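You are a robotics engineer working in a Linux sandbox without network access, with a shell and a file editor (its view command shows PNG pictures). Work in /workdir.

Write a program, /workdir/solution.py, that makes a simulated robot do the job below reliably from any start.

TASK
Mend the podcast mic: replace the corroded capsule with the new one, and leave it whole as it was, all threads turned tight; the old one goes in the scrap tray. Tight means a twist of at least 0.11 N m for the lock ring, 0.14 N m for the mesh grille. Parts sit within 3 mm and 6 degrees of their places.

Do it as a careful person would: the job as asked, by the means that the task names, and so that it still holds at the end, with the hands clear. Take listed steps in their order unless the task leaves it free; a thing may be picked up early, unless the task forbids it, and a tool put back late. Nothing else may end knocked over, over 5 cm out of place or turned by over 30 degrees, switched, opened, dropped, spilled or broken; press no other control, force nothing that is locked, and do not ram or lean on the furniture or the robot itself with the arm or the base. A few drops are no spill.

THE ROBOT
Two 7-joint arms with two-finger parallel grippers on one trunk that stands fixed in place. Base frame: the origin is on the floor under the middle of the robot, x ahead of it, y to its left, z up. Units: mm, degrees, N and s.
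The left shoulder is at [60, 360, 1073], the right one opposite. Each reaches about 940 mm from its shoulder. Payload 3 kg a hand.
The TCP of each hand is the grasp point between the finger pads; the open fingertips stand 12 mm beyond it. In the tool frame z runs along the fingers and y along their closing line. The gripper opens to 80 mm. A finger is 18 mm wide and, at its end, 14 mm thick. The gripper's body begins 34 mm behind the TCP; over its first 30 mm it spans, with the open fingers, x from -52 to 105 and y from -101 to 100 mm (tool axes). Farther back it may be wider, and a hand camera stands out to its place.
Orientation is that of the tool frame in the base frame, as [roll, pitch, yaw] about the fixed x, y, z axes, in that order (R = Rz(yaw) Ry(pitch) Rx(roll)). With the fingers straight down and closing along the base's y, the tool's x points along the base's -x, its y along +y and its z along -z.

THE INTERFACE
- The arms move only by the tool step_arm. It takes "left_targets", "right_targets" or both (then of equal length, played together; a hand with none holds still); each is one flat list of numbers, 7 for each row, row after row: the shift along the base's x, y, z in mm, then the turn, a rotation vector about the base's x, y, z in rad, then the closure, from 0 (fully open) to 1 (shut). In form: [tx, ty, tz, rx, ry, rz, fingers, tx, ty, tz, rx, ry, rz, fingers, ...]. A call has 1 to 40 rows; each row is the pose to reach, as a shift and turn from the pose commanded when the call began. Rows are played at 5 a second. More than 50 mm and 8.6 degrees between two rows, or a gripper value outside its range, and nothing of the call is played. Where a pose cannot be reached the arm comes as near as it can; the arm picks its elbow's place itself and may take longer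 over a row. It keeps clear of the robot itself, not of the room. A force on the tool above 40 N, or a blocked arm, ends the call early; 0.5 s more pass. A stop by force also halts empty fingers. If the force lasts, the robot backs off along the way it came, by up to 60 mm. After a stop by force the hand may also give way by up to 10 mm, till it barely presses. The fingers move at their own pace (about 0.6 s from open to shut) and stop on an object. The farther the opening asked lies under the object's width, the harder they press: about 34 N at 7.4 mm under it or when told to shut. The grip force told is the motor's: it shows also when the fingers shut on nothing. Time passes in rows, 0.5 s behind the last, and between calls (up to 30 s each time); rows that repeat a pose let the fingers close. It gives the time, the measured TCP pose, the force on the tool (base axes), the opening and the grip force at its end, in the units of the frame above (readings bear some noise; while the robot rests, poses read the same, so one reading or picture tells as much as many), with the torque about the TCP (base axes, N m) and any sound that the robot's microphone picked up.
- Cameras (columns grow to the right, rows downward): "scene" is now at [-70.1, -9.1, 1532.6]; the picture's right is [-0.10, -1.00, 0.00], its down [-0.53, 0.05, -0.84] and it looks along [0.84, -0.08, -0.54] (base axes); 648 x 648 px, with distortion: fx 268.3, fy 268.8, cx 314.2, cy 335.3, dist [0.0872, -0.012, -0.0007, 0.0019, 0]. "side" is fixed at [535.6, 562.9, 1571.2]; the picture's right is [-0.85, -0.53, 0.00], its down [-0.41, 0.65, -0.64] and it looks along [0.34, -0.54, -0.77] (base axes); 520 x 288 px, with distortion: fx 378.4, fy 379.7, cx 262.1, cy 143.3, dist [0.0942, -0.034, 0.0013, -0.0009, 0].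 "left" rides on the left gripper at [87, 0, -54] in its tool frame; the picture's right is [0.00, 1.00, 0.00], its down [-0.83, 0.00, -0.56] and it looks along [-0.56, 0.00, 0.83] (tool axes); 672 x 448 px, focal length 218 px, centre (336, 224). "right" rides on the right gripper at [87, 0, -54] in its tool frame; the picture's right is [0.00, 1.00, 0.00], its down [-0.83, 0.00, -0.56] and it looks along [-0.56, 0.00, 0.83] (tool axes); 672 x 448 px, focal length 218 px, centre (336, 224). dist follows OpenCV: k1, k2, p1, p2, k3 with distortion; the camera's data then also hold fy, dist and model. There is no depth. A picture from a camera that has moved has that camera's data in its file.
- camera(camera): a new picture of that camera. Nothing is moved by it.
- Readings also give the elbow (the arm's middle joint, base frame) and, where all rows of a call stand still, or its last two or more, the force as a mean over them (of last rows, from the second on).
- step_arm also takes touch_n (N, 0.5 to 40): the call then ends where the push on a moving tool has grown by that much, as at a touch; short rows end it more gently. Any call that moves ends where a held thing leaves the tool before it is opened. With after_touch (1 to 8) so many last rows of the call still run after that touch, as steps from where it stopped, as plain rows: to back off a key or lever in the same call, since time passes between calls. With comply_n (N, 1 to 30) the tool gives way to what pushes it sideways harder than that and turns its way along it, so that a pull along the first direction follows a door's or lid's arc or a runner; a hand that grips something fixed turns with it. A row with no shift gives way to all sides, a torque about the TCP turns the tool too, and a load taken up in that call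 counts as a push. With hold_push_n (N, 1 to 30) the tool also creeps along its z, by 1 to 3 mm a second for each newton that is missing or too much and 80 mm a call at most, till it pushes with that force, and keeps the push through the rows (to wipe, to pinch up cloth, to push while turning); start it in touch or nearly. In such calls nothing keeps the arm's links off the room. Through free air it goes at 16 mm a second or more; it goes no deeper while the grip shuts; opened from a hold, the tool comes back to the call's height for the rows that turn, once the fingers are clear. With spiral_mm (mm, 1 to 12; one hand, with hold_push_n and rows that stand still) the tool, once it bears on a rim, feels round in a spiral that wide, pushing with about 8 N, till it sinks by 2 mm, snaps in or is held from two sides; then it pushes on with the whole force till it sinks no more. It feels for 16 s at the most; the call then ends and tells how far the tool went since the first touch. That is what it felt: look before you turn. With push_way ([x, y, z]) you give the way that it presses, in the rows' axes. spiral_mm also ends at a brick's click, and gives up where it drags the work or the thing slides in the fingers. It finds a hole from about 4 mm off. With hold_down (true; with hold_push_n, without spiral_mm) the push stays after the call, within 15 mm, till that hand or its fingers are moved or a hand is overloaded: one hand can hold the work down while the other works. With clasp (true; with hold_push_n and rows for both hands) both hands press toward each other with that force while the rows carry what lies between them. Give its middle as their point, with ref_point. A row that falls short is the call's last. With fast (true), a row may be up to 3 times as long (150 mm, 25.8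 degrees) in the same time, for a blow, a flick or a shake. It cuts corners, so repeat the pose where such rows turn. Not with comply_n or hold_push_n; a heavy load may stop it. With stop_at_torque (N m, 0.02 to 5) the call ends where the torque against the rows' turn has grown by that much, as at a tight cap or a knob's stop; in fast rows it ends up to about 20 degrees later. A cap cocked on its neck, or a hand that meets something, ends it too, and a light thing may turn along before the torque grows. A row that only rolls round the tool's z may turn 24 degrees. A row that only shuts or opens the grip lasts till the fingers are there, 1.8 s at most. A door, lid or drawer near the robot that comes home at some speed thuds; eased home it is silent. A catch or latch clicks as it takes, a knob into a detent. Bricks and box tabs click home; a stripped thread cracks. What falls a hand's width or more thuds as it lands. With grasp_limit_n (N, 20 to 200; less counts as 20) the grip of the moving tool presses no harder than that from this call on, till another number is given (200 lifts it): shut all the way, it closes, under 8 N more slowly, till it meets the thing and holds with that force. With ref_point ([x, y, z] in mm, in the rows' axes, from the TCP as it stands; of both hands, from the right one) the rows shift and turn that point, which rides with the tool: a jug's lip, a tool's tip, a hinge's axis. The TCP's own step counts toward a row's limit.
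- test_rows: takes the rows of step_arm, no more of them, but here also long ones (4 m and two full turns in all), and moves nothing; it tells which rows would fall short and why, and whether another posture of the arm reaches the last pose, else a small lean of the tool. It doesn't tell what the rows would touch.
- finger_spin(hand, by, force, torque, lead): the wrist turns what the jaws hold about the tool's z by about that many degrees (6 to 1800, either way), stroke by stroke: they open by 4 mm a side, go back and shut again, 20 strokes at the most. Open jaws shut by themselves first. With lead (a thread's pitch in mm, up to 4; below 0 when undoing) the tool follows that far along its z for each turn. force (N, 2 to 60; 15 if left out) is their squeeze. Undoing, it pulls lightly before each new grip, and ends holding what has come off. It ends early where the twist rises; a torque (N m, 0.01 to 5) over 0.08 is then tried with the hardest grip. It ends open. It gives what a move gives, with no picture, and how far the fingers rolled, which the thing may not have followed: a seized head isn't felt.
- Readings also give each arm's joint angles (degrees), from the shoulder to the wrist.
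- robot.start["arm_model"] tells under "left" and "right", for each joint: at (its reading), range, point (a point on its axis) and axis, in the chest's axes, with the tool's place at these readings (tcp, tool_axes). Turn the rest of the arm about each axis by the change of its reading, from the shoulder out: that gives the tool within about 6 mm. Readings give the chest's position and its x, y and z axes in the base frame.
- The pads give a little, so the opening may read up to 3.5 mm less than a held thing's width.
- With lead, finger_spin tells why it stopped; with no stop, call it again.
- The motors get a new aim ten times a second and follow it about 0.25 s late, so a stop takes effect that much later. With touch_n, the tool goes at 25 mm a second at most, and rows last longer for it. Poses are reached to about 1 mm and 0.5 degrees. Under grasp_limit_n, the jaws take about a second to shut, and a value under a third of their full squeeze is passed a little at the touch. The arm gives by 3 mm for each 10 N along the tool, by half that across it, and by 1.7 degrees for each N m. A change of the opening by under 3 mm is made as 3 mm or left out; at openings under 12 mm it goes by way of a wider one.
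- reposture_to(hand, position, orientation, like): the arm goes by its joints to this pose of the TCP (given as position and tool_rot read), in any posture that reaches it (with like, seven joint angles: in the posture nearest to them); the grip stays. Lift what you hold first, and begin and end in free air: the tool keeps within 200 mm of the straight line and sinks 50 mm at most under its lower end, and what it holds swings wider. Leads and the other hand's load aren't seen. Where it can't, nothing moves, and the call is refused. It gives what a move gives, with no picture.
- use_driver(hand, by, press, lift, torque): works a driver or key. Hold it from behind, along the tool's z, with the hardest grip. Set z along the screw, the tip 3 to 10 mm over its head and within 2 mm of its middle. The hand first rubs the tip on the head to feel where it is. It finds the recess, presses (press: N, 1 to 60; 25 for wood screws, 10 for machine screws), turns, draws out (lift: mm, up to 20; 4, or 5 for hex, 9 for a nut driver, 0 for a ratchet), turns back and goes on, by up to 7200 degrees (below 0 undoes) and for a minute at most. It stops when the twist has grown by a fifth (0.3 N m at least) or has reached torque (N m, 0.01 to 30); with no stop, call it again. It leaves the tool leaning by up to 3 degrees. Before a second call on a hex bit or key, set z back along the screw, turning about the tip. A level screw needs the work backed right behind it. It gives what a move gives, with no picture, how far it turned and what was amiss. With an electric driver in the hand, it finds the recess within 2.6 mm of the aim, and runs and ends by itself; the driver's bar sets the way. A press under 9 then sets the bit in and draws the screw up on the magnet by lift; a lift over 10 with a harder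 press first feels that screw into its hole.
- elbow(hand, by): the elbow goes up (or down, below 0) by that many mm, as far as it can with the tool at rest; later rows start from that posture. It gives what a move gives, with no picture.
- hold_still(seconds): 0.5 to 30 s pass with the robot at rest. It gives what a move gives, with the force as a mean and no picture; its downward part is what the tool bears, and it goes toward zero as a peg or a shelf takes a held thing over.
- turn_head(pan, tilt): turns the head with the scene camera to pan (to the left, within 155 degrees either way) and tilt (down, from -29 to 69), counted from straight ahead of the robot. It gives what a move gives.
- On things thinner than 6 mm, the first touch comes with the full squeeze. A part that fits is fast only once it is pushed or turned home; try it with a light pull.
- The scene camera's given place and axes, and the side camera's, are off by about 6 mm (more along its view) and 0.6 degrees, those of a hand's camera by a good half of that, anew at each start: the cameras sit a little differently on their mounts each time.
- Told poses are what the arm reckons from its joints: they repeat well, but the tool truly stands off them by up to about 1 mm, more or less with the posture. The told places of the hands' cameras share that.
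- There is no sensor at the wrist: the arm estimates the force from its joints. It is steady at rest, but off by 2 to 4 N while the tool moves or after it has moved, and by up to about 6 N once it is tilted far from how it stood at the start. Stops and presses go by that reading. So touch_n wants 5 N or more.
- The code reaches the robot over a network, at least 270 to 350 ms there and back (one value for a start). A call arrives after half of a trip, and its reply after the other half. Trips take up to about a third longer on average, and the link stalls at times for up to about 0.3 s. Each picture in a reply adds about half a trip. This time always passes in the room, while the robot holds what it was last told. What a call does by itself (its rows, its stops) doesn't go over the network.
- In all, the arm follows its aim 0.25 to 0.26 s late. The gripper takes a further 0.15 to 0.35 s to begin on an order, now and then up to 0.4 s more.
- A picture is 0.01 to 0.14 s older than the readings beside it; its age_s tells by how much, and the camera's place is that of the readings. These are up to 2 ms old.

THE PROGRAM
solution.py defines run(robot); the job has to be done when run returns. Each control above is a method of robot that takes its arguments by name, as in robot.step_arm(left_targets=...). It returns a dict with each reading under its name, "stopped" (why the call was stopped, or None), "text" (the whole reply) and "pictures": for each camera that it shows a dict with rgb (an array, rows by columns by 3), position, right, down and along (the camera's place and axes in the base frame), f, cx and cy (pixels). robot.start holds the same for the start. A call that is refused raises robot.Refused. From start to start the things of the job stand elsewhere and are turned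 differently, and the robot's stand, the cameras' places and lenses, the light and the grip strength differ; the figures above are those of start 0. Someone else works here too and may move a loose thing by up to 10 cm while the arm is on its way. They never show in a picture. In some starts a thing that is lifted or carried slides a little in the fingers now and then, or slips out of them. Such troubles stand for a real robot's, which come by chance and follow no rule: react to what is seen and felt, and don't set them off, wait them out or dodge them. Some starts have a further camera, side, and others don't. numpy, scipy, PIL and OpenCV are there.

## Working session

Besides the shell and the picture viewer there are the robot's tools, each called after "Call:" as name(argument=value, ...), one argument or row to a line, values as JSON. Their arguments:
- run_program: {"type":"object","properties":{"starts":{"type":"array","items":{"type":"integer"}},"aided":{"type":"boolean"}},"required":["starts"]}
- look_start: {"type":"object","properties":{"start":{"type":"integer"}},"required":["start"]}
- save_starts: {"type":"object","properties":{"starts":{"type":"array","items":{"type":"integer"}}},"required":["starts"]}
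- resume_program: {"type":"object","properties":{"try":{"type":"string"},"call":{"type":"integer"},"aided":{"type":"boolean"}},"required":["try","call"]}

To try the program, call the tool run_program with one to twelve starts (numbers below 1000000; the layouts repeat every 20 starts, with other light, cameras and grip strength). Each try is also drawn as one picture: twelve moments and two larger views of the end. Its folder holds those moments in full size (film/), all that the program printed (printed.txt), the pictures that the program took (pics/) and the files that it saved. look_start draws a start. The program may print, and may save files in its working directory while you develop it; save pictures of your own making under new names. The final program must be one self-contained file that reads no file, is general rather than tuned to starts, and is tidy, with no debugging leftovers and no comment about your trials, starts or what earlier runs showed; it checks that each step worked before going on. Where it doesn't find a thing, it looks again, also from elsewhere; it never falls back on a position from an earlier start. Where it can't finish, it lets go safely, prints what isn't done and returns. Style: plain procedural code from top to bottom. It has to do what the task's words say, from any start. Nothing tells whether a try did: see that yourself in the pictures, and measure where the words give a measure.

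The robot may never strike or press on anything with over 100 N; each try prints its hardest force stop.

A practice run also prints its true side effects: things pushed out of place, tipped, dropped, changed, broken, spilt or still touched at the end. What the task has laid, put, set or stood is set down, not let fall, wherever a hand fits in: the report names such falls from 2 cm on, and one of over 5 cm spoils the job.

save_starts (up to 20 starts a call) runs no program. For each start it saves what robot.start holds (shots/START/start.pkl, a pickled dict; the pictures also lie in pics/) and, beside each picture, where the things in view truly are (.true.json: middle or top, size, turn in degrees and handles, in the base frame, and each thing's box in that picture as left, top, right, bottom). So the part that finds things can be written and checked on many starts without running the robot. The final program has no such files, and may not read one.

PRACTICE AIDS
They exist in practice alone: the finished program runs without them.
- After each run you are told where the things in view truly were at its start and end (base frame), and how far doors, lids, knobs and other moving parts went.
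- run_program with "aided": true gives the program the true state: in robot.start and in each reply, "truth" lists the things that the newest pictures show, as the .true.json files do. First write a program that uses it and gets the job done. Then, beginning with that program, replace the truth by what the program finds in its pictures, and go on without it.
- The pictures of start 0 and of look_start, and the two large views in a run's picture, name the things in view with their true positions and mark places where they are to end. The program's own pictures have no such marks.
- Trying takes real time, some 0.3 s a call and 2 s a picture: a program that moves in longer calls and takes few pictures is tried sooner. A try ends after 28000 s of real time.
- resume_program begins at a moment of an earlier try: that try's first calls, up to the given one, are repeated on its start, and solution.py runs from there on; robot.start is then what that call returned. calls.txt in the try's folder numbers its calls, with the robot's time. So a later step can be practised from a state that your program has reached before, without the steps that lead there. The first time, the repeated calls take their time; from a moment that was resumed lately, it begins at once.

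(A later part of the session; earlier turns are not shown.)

View /workdir/pics/cap.png

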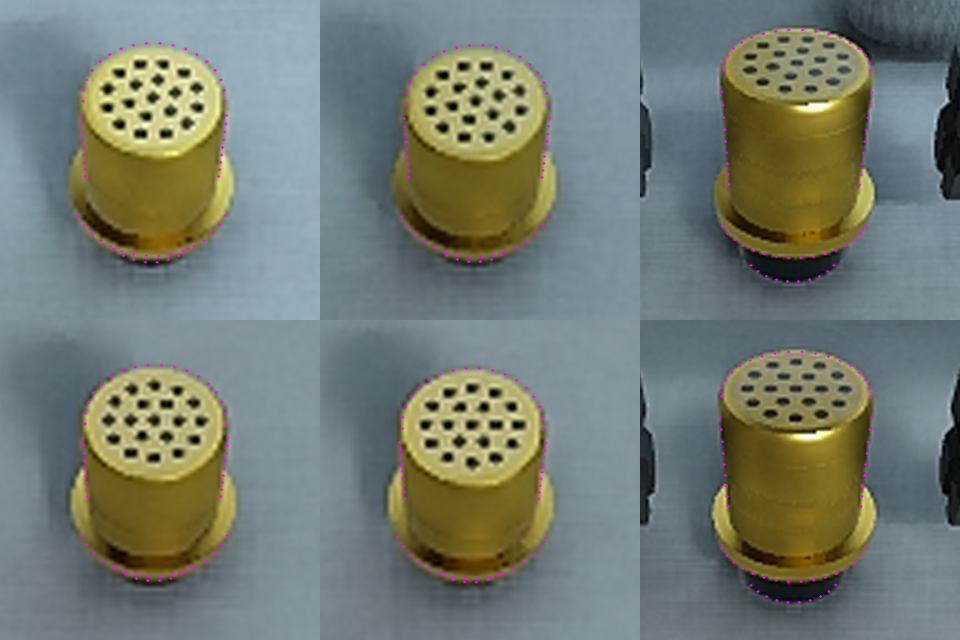

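```bash
cd /workdir && wc -l src/*.py && cat src/e_job.py
```

```text
   25 src/a_head.py
   49 src/a_parts.py
  175 src/b_move.py
  360 src/c_see.py
  274 src/d_plan.py
  542 src/e_job.py
   20 src/x1.py
   26 src/x_collect.py
   12 src/x_exp.py
   30 src/x_turns.py
   19 src/y_drop.py
   62 src/z_dev.py
 1594 total


# ---------------------------------------------------------------- finding the things

def survey():
    """Find the mic and the tray from above the desk's front, and map the desk."""
    middle = (arms["left"]["pos"][1] + arms["right"]["pos"][1]) / 2
    for ahead, aside in ((600, 0), (540, 130), (540, -130), (650, 0)):
        # The hand that leads the way goes first, so that the two keep apart.
        for hand in HANDS[::1 if aside >= 0 else -1]:
            move(hand, [ahead, middle + aside + 180 * np.sign(arms[hand]["shoulder"][1]), 980], 0, 15)
        views = [look(hand) for hand in HANDS]
        foot = locate_whole_mic(views, np.array([750, middle, 740]))
        if foot is not None:
            things["mic"], size = foot, CELLS.shape[:2]
            world.update(desk=foot[2], shown=np.zeros(size), bare=np.zeros(size), stood=np.zeros(size, bool))
            for view in views:
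                map_bare_desk(view)
            if note_tray(views):
                return chart()
    raise Trouble("the mic and the scrap tray were not both found")


def views_round(hand, place, height=190, back=0):
    """Look at a place on the desk from four sides."""
    turns = bearing(hand, place) + np.array([85, 0, -85, -170]) * arms[hand]["sense"]
    for yaw in turns[::1 if abs(turns[0] - arms[hand]["yaw"]) < abs(turns[-1] - arms[hand]["yaw"]) else -1]:
        travel(hand, within_reach(hand, place - back * heading(yaw) + height * UP, DOWN, 20), yaw)
        view = look(hand)
        map_bare_desk(view)
        yield view


def vantages(hand, place):
    """Places well inside the desk's edges to look round from, the nearest to this one first."""
    way = bearing(hand, place)
    inside = CELLS[ndimage.binary_erosion(world["top"], iterations=10)]
    for ahead, aside in ((0, 0), (-120, 0), (-40, 170), (-40, -170)):
        wish = place + ahead * heading(way) + aside * heading(way + 90)
        yield np.array([*inside[np.argmin(np.linalg.norm(inside - wish[:2], axis=1))], world["desk"]])


def find_mic(hand):
    """Look round until two views agree on where the mic stands."""
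    seen = []
    for vantage in vantages(hand, things["mic"]):
        for view in views_round(hand, vantage):
            foot = seek(view, "mic", 150)
            if foot is not None and any(np.linalg.norm(foot - earlier) < 4 for earlier in seen):
                things["mic"] = foot
                return chart()
            seen += [] if foot is None else [foot]
    raise Trouble("the mic was not found")


def search(hand, name, near):
    """Look round for a part in any attitude, then at close range; returns its middle and its axes."""
    part = PARTS[name]
    best, best_score = None, 0.29
    for vantage in vantages(hand, near):
        views = list(views_round(hand, vantage))
        if not any(locate(view, "mic", things["mic"], 4) is not None for view in views):
            find_mic(hand)
        note_tray(views)
        chart()
        places = list(islice(suspects(views, name, vantage), 3))
        if np.linalg.norm(near - things["mic"]) < 70:
            heights = np.arange(part["seat"] + part["height"] / 2, mic_height() + part["height"] / 2 + 12, 18)
            places += [things["mic"] + height * UP for height in heights]
        fits = sorted((locate_anyhow(views, name, place) for place in places), key=lambda fit: -fit[0])
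        for fit in fits: log('   wide', fit[1], tilt_of(fit[2][:, 2]), rate(views, name, *fit[1:]) * 100)
        for middle in [middle for score, middle, _ in fits if score > 0.1][:2]:
            score, *fit = locate_anyhow(list(views_round(hand, middle, 95, 50)), name, middle)
            log('FOUND', name, fit[0], tilt_of(fit[1][:, 2]), azimuth(fit[1][:, 2]), score * 100, 'true', _TRUE.get(name, {}).get('centre'), _TRUE.get(name, {}).get('tilt'))
            if score > best_score:
                best, best_score = fit, score
            if best_score > 0.33:
                return best
    if best is None:
        raise Trouble(f"the {part['label']} was not found")
    return best


def in_place(hand, name, view=None):
    """Update where a thing stands; returns whether it was about where it was thought to be."""
    foot = locate(view or look(hand), name, things[name], 12)
    if foot is not None:
        things[name] = foot
    elif name == "mic":
        find_mic(hand)
    else:
        lose(name, hand, things[name])
        raise Trouble(f"the {PARTS[name]['label']} is not standing where it was")
    return foot is not None


def feel_desk(hand):
    """Take the desk's height by touching it with the fingertips."""
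    for _ in range(3):
        spot = free_spot("ring", things["mic"], (hand, 0))
        travel(hand, spot + 140 * UP, bearing(hand, spot))
        foot = seek(look(hand), "mic", 130)
        if foot is None or np.linalg.norm(foot - things["mic"]) < 25:
            break
        things["mic"] = foot
    travel(hand, spot + 140 * UP, yaw_for(hand, "ring", spot, 0))
    jaws(hand, 20)
    lower(hand, arms[hand]["pos"][2] - spot[2] - 40, speed=25, force=8)
    if not lower(hand, 60, speed=12):
        raise Trouble("the desk was not felt where it was seen")
    world["desk"] = measured(hand)[0][2] - 13.2
    for foot in things.values():
        foot[2] = world["desk"]
    rise(hand, 40)
    jaws(hand, 80)


def calibrate(hand, name):
    """Work out how the hand's camera sits on its mount from several views of one thing; returns the views."""
    for _ in range(3):
        sightings = []
        for turn, height in ((0, 190), (-165, 150), (80, 160), (-60, 135)):
            pos = within_reach(hand, things[name] + height * UP, DOWN, 15)
            travel(hand, pos, bearing(hand, pos) + turn * arms[hand]["sense"])
            view = look(hand)
            foot = seek(view, name, 25 if sightings else 125)
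            if foot is not None:
                things[name] = foot
                foot = foot + refine([view], name, lambda x: (foot + x, UPRIGHT, None), [3, 3, 3])
                sightings.append((view, edges(view, name, foot, UPRIGHT, 2)))
        if len(sightings) >= 3:
            x = solve(sightings, lambda x: (things[name] + [*x[:2], 0], UPRIGHT, x[2:]),
                      [30, 30, 3, 3, 3, 0.3, 0.3, 0.3])
            things[name], arms[hand]["lens"] = things[name] + [*x[:2], 0], x[2:]
            views = [view for view, _ in sightings]
            checks = [locate(view, name, things[name], 4) for view in views]
            if all(foot is not None and np.linalg.norm(foot - things[name]) < 1.2 for foot in checks):
                arms[hand]["calibrated"] = True
                for view in views:
                    map_bare_desk(view)
                chart()
                return views
            arms[hand]["lens"] = np.zeros(6)
    raise Trouble(f"the {hand} camera's views of the {PARTS[name]['label']} do not agree")


# ---------------------------------------------------------------- handling the parts

def foot_of(name):
    return things["mic"] + PARTS[name]["seat"] * UP if name in world["stack"] else things[name]


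def reachable(way, name):
    if way is None:
        raise Trouble(f"the {PARTS[name]['label']} is out of the hands' reach")
    return way


def grip(hand, name, width=None):
    """Shut the fingers; returns whether they hold something of the part's width."""
    jaws(hand, 0, GRIP)
    gap = reading[hand + "_finger_gap"]
    if abs(gap - (width or PARTS[name]["gap"])) < 6:
        arms[hand].update(held=name, width=gap)
    return bool(arms[hand]["held"])


def grasp(hand, name, pitch=0):
    """Take hold of an upright part on the desk or on the mic."""
    part, base = PARTS[name], "mic" if name in world["stack"] else name
    park(other(hand))
    if not arms[hand]["calibrated"]:
        calibrate(hand, base)
    blocked = []
    for _ in range(4):
        yaw = yaw_for(hand, name, foot_of(name), pitch, base, avoid=blocked)
        if yaw is None:
            break
        travel(hand, foot_of(name) + (part["height"] + 35) * UP, yaw, pitch)
        jaws(hand, grip_opening(name))
        if not in_place(hand, base):
            blocked.append(yaw)
            continue
        if base != "mic":
            move(hand, foot_of(name) + (part["height"] + 60) * UP)
            in_place(hand, base)
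        goal = foot_of(name) + grip_height(name, pitch) * UP
        move(hand, goal + (part["height"] - part["grip"] + 22) * UP)
        if lower(hand, arms[hand]["pos"][2] - goal[2], speed=25, force=10):
            blocked.append(yaw)
            continue
        seen = locate(look(hand), base, things[base], 6)
        if seen is not None and np.linalg.norm(seen - things[base]) < 3:
            settle(hand, goal)
            if grip(hand, name):
                arms[hand]["load"] = load_points(name, foot_of(name), UPRIGHT, pose_of(hand))
                things.pop(name, None)
                return
            jaws(hand, grip_opening(name))
    lose(name, hand, foot_of(name))
    raise Trouble(f"the {part['label']} could not be gripped")


def let_go(hand):
    jaws(hand, min(reading[hand + "_finger_gap"] + 14, 80))
    rise(hand, 50, step=15)


def carry(hand, foot, *ignore):
    """Bring the held part over a place."""
    name, pitch = arms[hand]["held"], round(arms[hand]["pitch"])
    yaw = reachable(yaw_for(hand, name, foot, pitch, *ignore), name)
    travel(hand, foot + grip_height(name, pitch) * UP, yaw, pitch)


def set_down(hand, ground):
    """Lower the held part until something bears it, and let it go."""
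    arm = arms[hand]
    goal, before = ground + hang(arm["load"], arm["pitch"]), np.inf
    while lower(hand, arm["pos"][2] - goal + 10, speed=10):
        # A touch well above the ground counts only once it is felt there again.
        height = measured(hand)[0][2]
        if height < goal + 3 or height > before - 1.5:
            return let_go(hand)
        before = height
    raise Trouble(f"nothing bore the {PARTS[arm['held']]['label']} where it was to stand")


def put_aside(hand, near, *grips):
    name = arms[hand]["held"]
    foot = free_spot(name, near, (hand, round(arms[hand]["pitch"])), *grips)
    carry(hand, foot)
    set_down(hand, foot[2])
    things[name] = foot
    in_place(hand, name)


def turn_up(name, middle, axes):
    """Take a part that lies anyhow and set it down nearer to upright; returns the place."""
    hand, pose, width, load, goal = plan_turn(name, middle, axes)
    log('PLAN', hand, pose, width, goal)
    travel(hand, pose[:3] + 45 * UP, *pose[3:])
    jaws(hand, width + 16)
    lower(hand, arms[hand]["pos"][2] - pose[2], speed=15, force=7)
    if measured(hand)[0][2] > pose[2] + 4 or not grip(hand, name, width):
        let_go(hand)
        raise Trouble(f"the {PARTS[name]['label']} could not be gripped as it lies")
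    arms[hand]["load"] = load
    travel(hand, goal[:3], *goal[3:])
    set_down(hand, world["desk"])
    travel(hand, within_reach(hand, goal[:3] + 150 * UP, DOWN, 20), goal[3])
    reading.update(robot.elbow(hand=hand, by=300))
    return goal[:3]


def recover(name):
    """Look for a part, and note where it stands or else turn it toward upright."""
    hand, near = world["lost"][name]
    park(other(hand))
    jaws(hand, 80)
    middle, axes = search(hand, name, near)
    foot = foot_at(name, middle, axes)
    upright = tilt_of(axes[:, 2]) < 15
    if upright and np.linalg.norm(foot - things["mic"] - (PARTS[name]["seat"] + 1) * UP) < 5:
        world["stack"].append(name)
        world["loose"] = name
    elif name == "old" and sample(tray_cells(), cell_of(middle)) and middle[2] < world["desk"] + TRAY_HEIGHT:
        world["scrapped"] = True
    elif upright and abs(foot[2] - world["desk"]) < 5:
        things[name] = np.array([*foot[:2], world["desk"]])
    else:
        return lose(name, hand, turn_up(name, middle, axes))
    del world["lost"][name]
    chart()


# ---------------------------------------------------------------- the steps of the job

def lift_off(hand):
    """Ease the held part up, slowly enough that the mic stays down; returns whether it came off."""
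    start, aim = measured(hand)[0][2], arms[hand]["pos"]
    for _ in range(8):
        rise(hand, 1, step=0.3)
        if measured(hand)[0][2] > start + 1.5:
            break
    move(hand, aim + 8 * UP, step=1)
    lift = 2 + refine([look(hand)], "mic", lambda x: (things["mic"] + 2 * UP + x, UPRIGHT, None), [3, 3, 5])[2]
    log('lift', lift)
    if lift > 2.5:
        move(hand, aim, step=2)
        return False
    world["stack"].remove(arms[hand]["held"])
    return True


def unscrew(hand, name):
    """Turn a part to the end of its thread and no farther, as the mic would then turn along, and lift it off."""
    grasp(hand, name)
    if screwed[name] >= THREAD_TURN:
        # Pressed on the desk, the mic stays put while the thread is loosened.
        rise(hand, -8, step=2)
        move(hand, arms[hand]["pos"], arms[hand]["yaw"] + 30)
        rise(hand, 8, step=2)
        screwed[name] = THREAD_TURN - 10
    for _ in range(12):
        if screwed[name] < 10 and (arms[hand]["held"] or grip(hand, name)) and lift_off(hand):
            return
        spin(hand, name, -np.clip(screwed[name], 60, 720))
    raise Trouble(f"the {PARTS[name]['label']} does not come off its thread")


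def pull_off(hand, name, pitch=0):
    grasp(hand, name, pitch)
    if not lift_off(hand):
        raise Trouble(f"the {PARTS[name]['label']} is stuck")


def seat(hand):
    """Carry the held part over the mic and lower it into its place, or onto the start of its thread."""
    name = arms[hand]["held"]
    part = PARTS[name]
    goal = world["desk"] + part["seat"] + part["grip"] + (name in TIGHT) * THREAD_TURN / 360 * THREAD_PITCH
    travel(hand, np.array([*things["mic"][:2], goal]), bearing(hand, things["mic"]))
    if not in_place(hand, "mic"):
        raise Trouble("the mic has been moved")
    settle(hand, np.array([*things["mic"][:2], arms[hand]["pos"][2]]))
    before = np.inf
    while True:
        lower(hand, arms[hand]["pos"][2] - goal + 6, force=5)
        above = measured(hand)[0][2] - goal
        log('seat', name, above)
        if above < 2.5:
            world["stack"].append(name)
            world["loose"], screwed[name] = name, 0
            return
        if above > before - 2:
            rise(hand, 8, step=0.5)
            raise Trouble(f"the {part['label']} does not go onto the mic")
        before = above
        play(hand, [(0 * UP, 0 * UP, 0)] * 2, hold_push_n=6, spiral_mm=3)
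        take_measured_pose(hand)
        rise(hand, 1)


def press_home(hand, name):
    rise(hand, -8, step=1)
    rise(hand, 8, step=2)


def screw_tight(hand, name):
    """Run the held part down its thread, then turn it until the wrist feels the full twist."""
    rise(hand, -1.5, step=2)
    for _ in range(4):
        if screwed[name] > THREAD_TURN - 60:
            break
        spin(hand, name, THREAD_TURN - 40 - screwed[name], torque=TIGHT[name])
        if "twist" in str(reading["stopped"]):
            break
    if screwed[name] < THREAD_TURN - 180:
        spin(hand, name, -screwed[name] - 10)
        raise Trouble(f"the {PARTS[name]['label']} binds on its thread")
    let_go(hand)
    grasp(hand, name)
    for _ in range(8):
        # Pressed on the desk, the mic does not turn along.
        rise(hand, -6, step=2)
        last = spin(hand, name, 80, torque=TIGHT[name])
        if "torque asked" in str(reading["stopped"]) and last < 6:
            return
        if not grip(hand, name):
            break
    raise Trouble(f"the {PARTS[name]['label']} does not come tight")


def make_fast(hand, name):
    if not arms[hand]["held"]:
        grasp(hand, name)
    (screw_tight if name in TIGHT else press_home)(hand, name)
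    let_go(hand)
    view = look(hand)
    if in_place(hand, "mic", view) and locate(view, name, foot_of(name), 3) is None:
        lose(name, hand, things["mic"])
        raise Trouble(f"the {PARTS[name]['label']} is not seen in its place")
    world["loose"] = None


def shift_mic(hand, goal):
    """Carry the whole mic a short way, just over the desk."""
    places = [(foot + PARTS["grille"]["seat"] * UP, "mic") for foot in (things["mic"], goal)]
    hand, pitch = reachable(best_grip(hand, "grille", *places), "mic")
    grasp(hand, "grille", pitch)
    rise(hand, 8, step=2)
    move(hand, arms[hand]["pos"] + goal - things["mic"], step=5)
    rise(hand, -8, step=1.5)
    let_go(hand)
    things["mic"] = goal
    in_place(hand, "mic")


def tray_middle():
    return np.array([*world["tray"].mean(axis=0), world["desk"] + TRAY_FLOOR])


def over_tray(hand):
    """Whether the picture shows the tray's red all round the place below the held part."""
    view = look(hand)
    at = pixels(view, np.array([tray_middle() + 28 * heading(angle) for angle in range(0, 360, 15)]))
    clear = sample(view["clear"], at)
    log('red', sample(view["is"]["red"], at)[clear].mean())
    return sample(view["is"]["red"], at)[clear].sum() > 0.7 * clear.sum()


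def find_tray(hand):
    for vantage in vantages(hand, tray_middle()):
        if note_tray(list(views_round(hand, vantage))):
            return chart()
    raise Trouble("the scrap tray was not found")


def scrap(hand):
    """Take the corroded capsule to the tray, or to a place from which the other hand can."""
    on_mic = "old" in world["stack"]
    start, goal = (foot_of("old"), "mic" if on_mic else None), (tray_middle(), "tray")
    direct = best_grip(hand, "old", start, goal)
    hand, pitch = direct or reachable(best_grip(hand, "old", start), "old")
    (pull_off if on_mic else grasp)(hand, "old", pitch)
    if not direct:
        return put_aside(hand, (start[0] + goal[0]) / 2, reachable(best_grip(hand, "old", goal), "old"))
    carry(hand, *goal)
    if not over_tray(hand):
        put_aside(hand, start[0])
        return find_tray(hand)
    set_down(hand, goal[0][2])
    if locate(look(hand), "old", goal[0], 15) is None:
        return lose("old", hand, goal[0])
    world["scrapped"] = True


def fit(hand, name):
    """Put a part on the mic, or first bring it to where the working hand can take it upright."""
    start = things[name]
    if yaw_for(hand, name, start, 0) is None:
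        fetcher, pitch = reachable(best_grip(hand, name, (start, None)), name)
        grasp(fetcher, name, pitch)
        put_aside(fetcher, (things["mic"] + start) / 2, (hand, 0))
    else:
        grasp(hand, name)
        seat(hand)
        make_fast(hand, name)


def empty_hand(hand):
    """Put down whatever a step that went wrong has left in a hand."""
    name = arms[hand]["held"]
    if name in world["stack"]:
        lower(hand, 12)
        let_go(hand)
    elif name:
        put_aside(hand, arms[hand]["pos"])
        lose(name, hand, things[name])


def working_hand():
    return max(HANDS, key=lambda hand: slack(hand, things["mic"], DOWN))


def get_ready():
    survey()
    hand = working_hand()
    park(other(hand))
    feel_desk(hand)
    calibrate(hand, "mic")
    lose("new", hand, things["mic"])
    world["ready"] = True


def advance():
    """Do the step that comes next, as things stand now; returns whether there was one."""
    if not world["ready"]:
        get_ready()
    for hand in HANDS:
        empty_hand(hand)
    stack, hand = world["stack"], working_hand()
    handy = within_reach(hand, things["mic"] + 60 * UP, DOWN, 25) - 60 * UP
    if world["lost"]:
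        recover(next(iter(world["lost"])))
    elif stack == BROKEN and np.linalg.norm(handy - things["mic"]) > 8:
        world.setdefault("home", things["mic"])
        shift_mic(hand, handy)
    elif "old" in stack[:-1]:
        (unscrew if stack[-1] in TIGHT else pull_off)(hand, stack[-1])
        put_aside(hand, things["mic"])
    elif not world["scrapped"]:
        scrap(hand)
    elif world["loose"] in stack:
        make_fast(hand, stack[-1])
    elif stack != MENDED:
        fit(hand, MENDED[len(stack)])
    elif np.linalg.norm(world.get("home", things["mic"]) - things["mic"]) > 8:
        shift_mic(hand, world["home"])
    else:
        return False
    return True


def stand_down(hand):
    """Leave nothing in a hand, and get it clear."""
    with suppress(Trouble, robot.Refused):
        empty_hand(hand)
    with suppress(Trouble, robot.Refused):
        if arms[hand]["held"]:
            set_down(hand, world["desk"])
        park(hand)


def undone():
    """What is left of the job."""
    fitted = set() if "old" in world["stack"] else set(world["stack"]) - {world["loose"]}
    left = [] if world["scrapped"] else ["the corroded capsule is not in the scrap tray"]
    return left + [f"the {PARTS[name]['label']} is not fitted" for name in MENDED if name not in fitted]


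def run(the_robot):
    global robot
    robot = the_robot
    set_up_arms()
    world.update(ready=False, stack=list(BROKEN), loose=None, lost={}, scrapped=False)
    screwed.update(ring=THREAD_TURN, grille=THREAD_TURN)
    setbacks = []
    for _ in range(MOST_STEPS):
        try:
            if not advance():
                break
        except (Trouble, robot.Refused) as trouble:
            log("TROUBLE", trouble)
            print("Setback:", trouble)
            setbacks.append(str(trouble))
            if setbacks.count(str(trouble)) >= MOST_TRIES:
                break
    for hand in HANDS if "top" in world else ():
        stand_down(hand)
    print("Not done: " + "; ".join(undone()) if undone() else "The mic is mended.")
```

```bash
cd /workdir && cat src/a_head.py src/a_parts.py src/b_move.py
```

```text
"""Replace the corroded capsule of a podcast mic.

The mic is taken apart from the top (grille, pop liner, lock ring, capsule) and
put together again in the reverse order. Lengths are in mm, angles in degrees.
"""
from contextlib import suppress
from itertools import islice, product

import cv2
import numpy as np
from scipy import ndimage
from scipy.optimize import least_squares
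from scipy.spatial.transform import Rotation

HANDS = ("left", "right")
DOWN = Rotation.from_euler("y", 180, degrees=True)
UP = np.array([0.0, 0.0, 1.0])
UPRIGHT = np.eye(3)
ATTITUDES = [Rotation.from_euler("yz", [tilt, turn], degrees=True).as_matrix() for tilt in range(0, 181, 15)
             for turn in np.arange(0, 359, 15 / max(np.sin(np.radians(tilt)), 0.01))]
RESTING = [axes for axes in ATTITUDES if round(axes[2, 2], 3) in (1, 0, -1)]
FLIP = np.diag([1.0, -1.0, -1.0])
CELL = 5.0
CELLS = np.stack(np.meshgrid(np.arange(300, 1200, CELL), np.arange(-700, 850, CELL), indexing="ij"), axis=-1)

MOST_STEPS, MOST_TRIES = 60, 4
GRIP = 30.0
CLEARANCE = 20.0
TILTS = (0, 8, -8, 15, -15, 22, -22, 27, -27, -35, -42, -50)
TIGHT = {"ring": 0.16, "grille": 0.2}
THREAD_TURN, THREAD_PITCH = 1080.0, 1.0
TRAY_SIZE, TRAY_HEIGHT, TRAY_FLOOR = np.array([100.0, 120.0]), 28.0, 4.0

# Each thing is round, and heights count from its foot.
#   shape: cylinders (radius, from, to)
#   rims:  circles (radius, height, face: +1 top, -1 bottom, 0 side, whether all of it shows as an edge)
#   skin:  a colour and the band that has it (radius, from, to)
#   seat:  the height of its foot on the mic; gap: the opening that holds it
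#   grip:  the TCP's height on it where it stands; hold: the TCP's distance above its middle where it lies
#   faint: the least contrast of its edges; sure: the likeness from which it counts as seen
CAPSULE = dict(shape=[(11, 12, 34), (13.5, 10, 12), (9, 0, 10)],
               rims=[(9, 0, -1, False), (13.5, 10, -1, False), (10.5, 34, 1, False)],
               radius=13.5, height=34, seat=46, grip=28, hold=8, gap=21.9, faint=0.04, sure=0.3)
PARTS = {
    "mic": dict(label="mic", shape=[(55, 2.5, 9.5), (24, 10, 98)], rims=[(55, 2.5, -1, False), (55, 9.5, 1, False)],
                skin=("black", 42, 10, 10), radius=55, height=12, faint=0.06, sure=0.3),
    "grille": dict(label="mesh grille", shape=[(23.5, 0, 58)],
                   rims=[(24, 0, -1, True), (20, 0, -1, True), (24, 14, 0, False), (23.5, 52, 0, False), (23, 58, 1, True)],
                   skin=("silver", 23, 10, 50), radius=24, height=60, seat=38, grip=58.5, hold=22, gap=46.2,
                   faint=0.02, sure=0.25),
    "liner": dict(label="pop liner", shape=[(18.5, 0, 27)], rims=[(18.5, 0, -1, False), (12.2, 0, -1, True), (18, 27.5, 1, False)],
                  skin=("blue", 18.5, 8, 26), radius=18.5, height=28, seat=62, grip=19, hold=3, gap=36.8,
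                  faint=0.04, sure=0.3),
    "ring": dict(label="lock ring", shape=[(18.4, 0, 14)],
                 rims=[(18.4, 0, -1, True), (15, 0, -1, True), (18.4, 14, 1, True), (11.6, 14, 1, True)],
                 skin=("silver", 15, 14, 14), radius=18.5, height=14, seat=48, grip=14.5, hold=1, gap=35.4,
                 faint=0.025, sure=0.3),
    "old": dict(CAPSULE, label="corroded capsule", skin=("brown", 11, 12, 30)),
    "new": dict(CAPSULE, label="new capsule", skin=("gold", 11, 12, 30)),
}
MIC_BODY = [(55, 0, 12), (25, 12, 48), (15, 48, 56)]
BROKEN = ["old", "ring", "liner", "grille"]
MENDED = ["new", "ring", "liner", "grille"]

robot = None
reading = {}   # the newest reply of a move
arms = {}      # per hand: its geometry, commanded pose, what it holds and its camera's correction
world = {}     # the desk's height and map, the tray, the parts that are on the mic
screwed = {}   # how far each threaded part is turned onto its thread
things = {}    # the foot of each thing that stands on the desk


class Trouble(Exception):
    """A step did not work."""

# ---------------------------------------------------------------- moving

def tool(yaw, pitch=0.0):
    """Fingers down with the camera looking along yaw, then tipped that way by pitch."""
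    return Rotation.from_euler("yz", [-pitch, yaw], degrees=True) * DOWN


def measured(hand):
    return (np.array(reading[hand + "_position"], float),
            Rotation.from_euler("xyz", reading[hand + "_tool_rot"], degrees=True))


def take_measured_pose(hand):
    arm = arms[hand]
    arm["pos"], arm["rot"] = measured(hand)
    axes = arm["rot"].as_matrix()
    yaw = np.degrees(np.arctan2(-axes[0, 1], axes[1, 1]))
    arm["yaw"] += (yaw - arm["yaw"] + 180) % 360 - 180
    arm["pitch"] = np.degrees(np.arcsin(-axes[2, 0]))


def set_up_arms():
    reading.update(robot.start)
    chest = np.array(reading["chest position"], float)
    for hand in HANDS:
        model = robot.start["arm_model"][hand]
        point, axis = np.array(model["point"]), np.array(model["axis"])
        to_tcp = np.array(model["tcp"]) - point[5]
        drop = abs(to_tcp @ axis[6])
        arms[hand] = dict(
            shoulder=chest + point[0], drop=drop, offset=np.sqrt(to_tcp @ to_tcp - drop ** 2),
            span=np.linalg.norm(point[3] - point[1]) + np.linalg.norm(point[5] - point[3]),
            sense=np.sign(axis[6][2]), roll=np.sort(np.sign(axis[6][2]) * np.array(model["range"][6])),
            yaw=0.0, opening=80.0, held=None, lens=np.zeros(6), calibrated=False)
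        take_measured_pose(hand)


def slack(hand, pos, rot):
    """How much farther the arm could stretch with its tool at this pose."""
    arm = arms[hand]
    along = rot.apply(UP)
    out = pos - arm["drop"] * along - arm["shoulder"]
    axial = out @ along
    return arm["span"] - np.hypot(axial, np.linalg.norm(out - axial * along) - arm["offset"])


def bearing(hand, xy):
    """The direction from the shoulder to a place."""
    dx, dy = np.asarray(xy)[:2] - arms[hand]["shoulder"][:2]
    return np.degrees(np.arctan2(dy, dx))


def heading(angle):
    return np.array([np.cos(np.radians(angle)), np.sin(np.radians(angle)), 0.0])


def within_reach(hand, pos, rot, spare=8.0):
    """The position, drawn toward the shoulder as far as is needed to reach it."""
    pos = np.array(pos, float)
    for _ in range(20):
        short = spare - slack(hand, pos, rot)
        if short < 0.05:
            break
        pos -= short * heading(bearing(hand, pos))
    return pos


def play(hand, rows, **options):
    """Play rows of (shift, turn, opening); returns whether they ran to their end."""
    flat = [float(v) for shift, turn, opening in rows for v in (*shift, *turn, 1 - opening / 80)]
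    reading.update(robot.step_arm(**{hand + "_targets": flat}, **options))
    arm = arms[hand]
    if arm["held"] and ("left the tool" in str(reading["stopped"]) or reading[hand + "_finger_gap"] < arm["width"] - 7):
        name, arm["held"] = arm["held"], None
        take_measured_pose(hand)
        if name not in world["stack"]:
            lose(name, hand, arm["pos"])
        raise Trouble(f"the {PARTS[name]['label']} slipped out of the fingers")
    return not reading["stopped"] and "out of reach" not in reading["text"]


def lose(name, hand, near):
    """Note that a part has to be looked for."""
    things.pop(name, None)
    if name in world["stack"]:
        world["stack"].remove(name)
    world["lost"][name] = hand, np.array([*near[:2], world["desk"]])


def pose_of(hand):
    return np.array([*arms[hand]["pos"], arms[hand]["yaw"], arms[hand]["pitch"]])


def follow(hand, poses, step=40.0, **options):
    """Go through poses of (x, y, z, yaw, pitch) in straight lines; returns whether nothing stopped the tool."""
    arm = arms[hand]
    path = [pose_of(hand)]
    for pose in poses:
        way = pose - path[-1]
        count = int(max(np.linalg.norm(way[:3]) / step, np.hypot(*way[3:]) / 7.5)) + 1
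        path += list(np.linspace(path[-1], pose, count + 1)[1:])
    for first in range(1, len(path), 20):
        rows = []
        for pose in path[first:first + 20]:
            rot = tool(*pose[3:])
            pos = within_reach(hand, pose[:3], rot, 5.0)
            rows.append((pos - arm["pos"], (rot * arm["rot"].inv()).as_rotvec(), arm["opening"]))
        if not play(hand, rows, **options):
            take_measured_pose(hand)
            return False
        arm.update(pos=pos, rot=rot, yaw=pose[3], pitch=pose[4])
    return True


def playable(hand, poses):
    """Whether the arm's joints allow it to go through these poses."""
    arm = arms[hand]
    stops = [pose_of(hand), *poses]
    path = np.concatenate([np.linspace(start, end, 9)[1:] for start, end in zip(stops, stops[1:])])
    rows = [(*pose[:3] - arm["pos"], *(tool(*pose[3:]) * arm["rot"].inv()).as_rotvec(), 0) for pose in path]
    return "fall short" not in robot.test_rows(**{hand + "_targets": np.ravel(rows).tolist()})["text"]


def move(hand, pos, yaw=None, pitch=None, **options):
    arm = arms[hand]
    goal = [*pos, arm["yaw"] if yaw is None else yaw, arm["pitch"] if pitch is None else pitch]
    return follow(hand, [np.array(goal)], **options)


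def rise(hand, by, **options):
    return move(hand, arms[hand]["pos"] + by * UP, **options)


def settle(hand, pos, yaw=None, pitch=None):
    """Make a short move, then take out what the arm falls short by."""
    move(hand, pos, yaw, pitch)
    miss = (pos - measured(hand)[0]) * [1, 1, 0]
    if 0.7 < np.linalg.norm(miss) < 3:
        move(hand, arms[hand]["pos"] + 0.7 * miss)


def lower(hand, by, speed=8.0, force=6.0):
    """Go down by so much at the most; returns whether the tool touched something."""
    arm = arms[hand]
    before = {key: arm[key] for key in ("pos", "rot", "yaw", "pitch")}
    if rise(hand, -by, step=speed / 5, touch_n=force):
        return False
    if "row's line" in str(reading["stopped"]):
        arm.update(before, pos=np.array([*before["pos"][:2], arm["pos"][2]]))
    return True


def spin(hand, name, by, **options):
    """Turn the gripped part along its thread, stroke by stroke; returns the angle that the fingers made."""
    arm = arms[hand]
    joint = reading[hand + "_joint angles"][6]
    reading.update(robot.finger_spin(hand=hand, by=by, force=GRIP, lead=np.sign(by) * THREAD_PITCH, **options))
    arm["yaw"] += arm["sense"] * (reading[hand + "_joint angles"][6] - joint)
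    take_measured_pose(hand)
    arm["pitch"] = 0.0
    rolled = abs(float(reading["fingers rolled"]))
    if "still held" in str(reading["stopped"]):
        arm.update(held=name, opening=0)
        screwed[name] = 0
    else:
        arm.update(held=None, opening=reading[hand + "_finger_gap"])
        screwed[name] = max(screwed[name] + np.sign(by) * rolled, 0)
    return rolled


def jaws(hand, opening, force=None):
    """Open to a width, or shut (0) with a force."""
    arms[hand].update(opening=opening, held=None)
    play(hand, [(0 * UP, 0 * UP, opening)], **({} if force is None else {"grasp_limit_n": force}))
```

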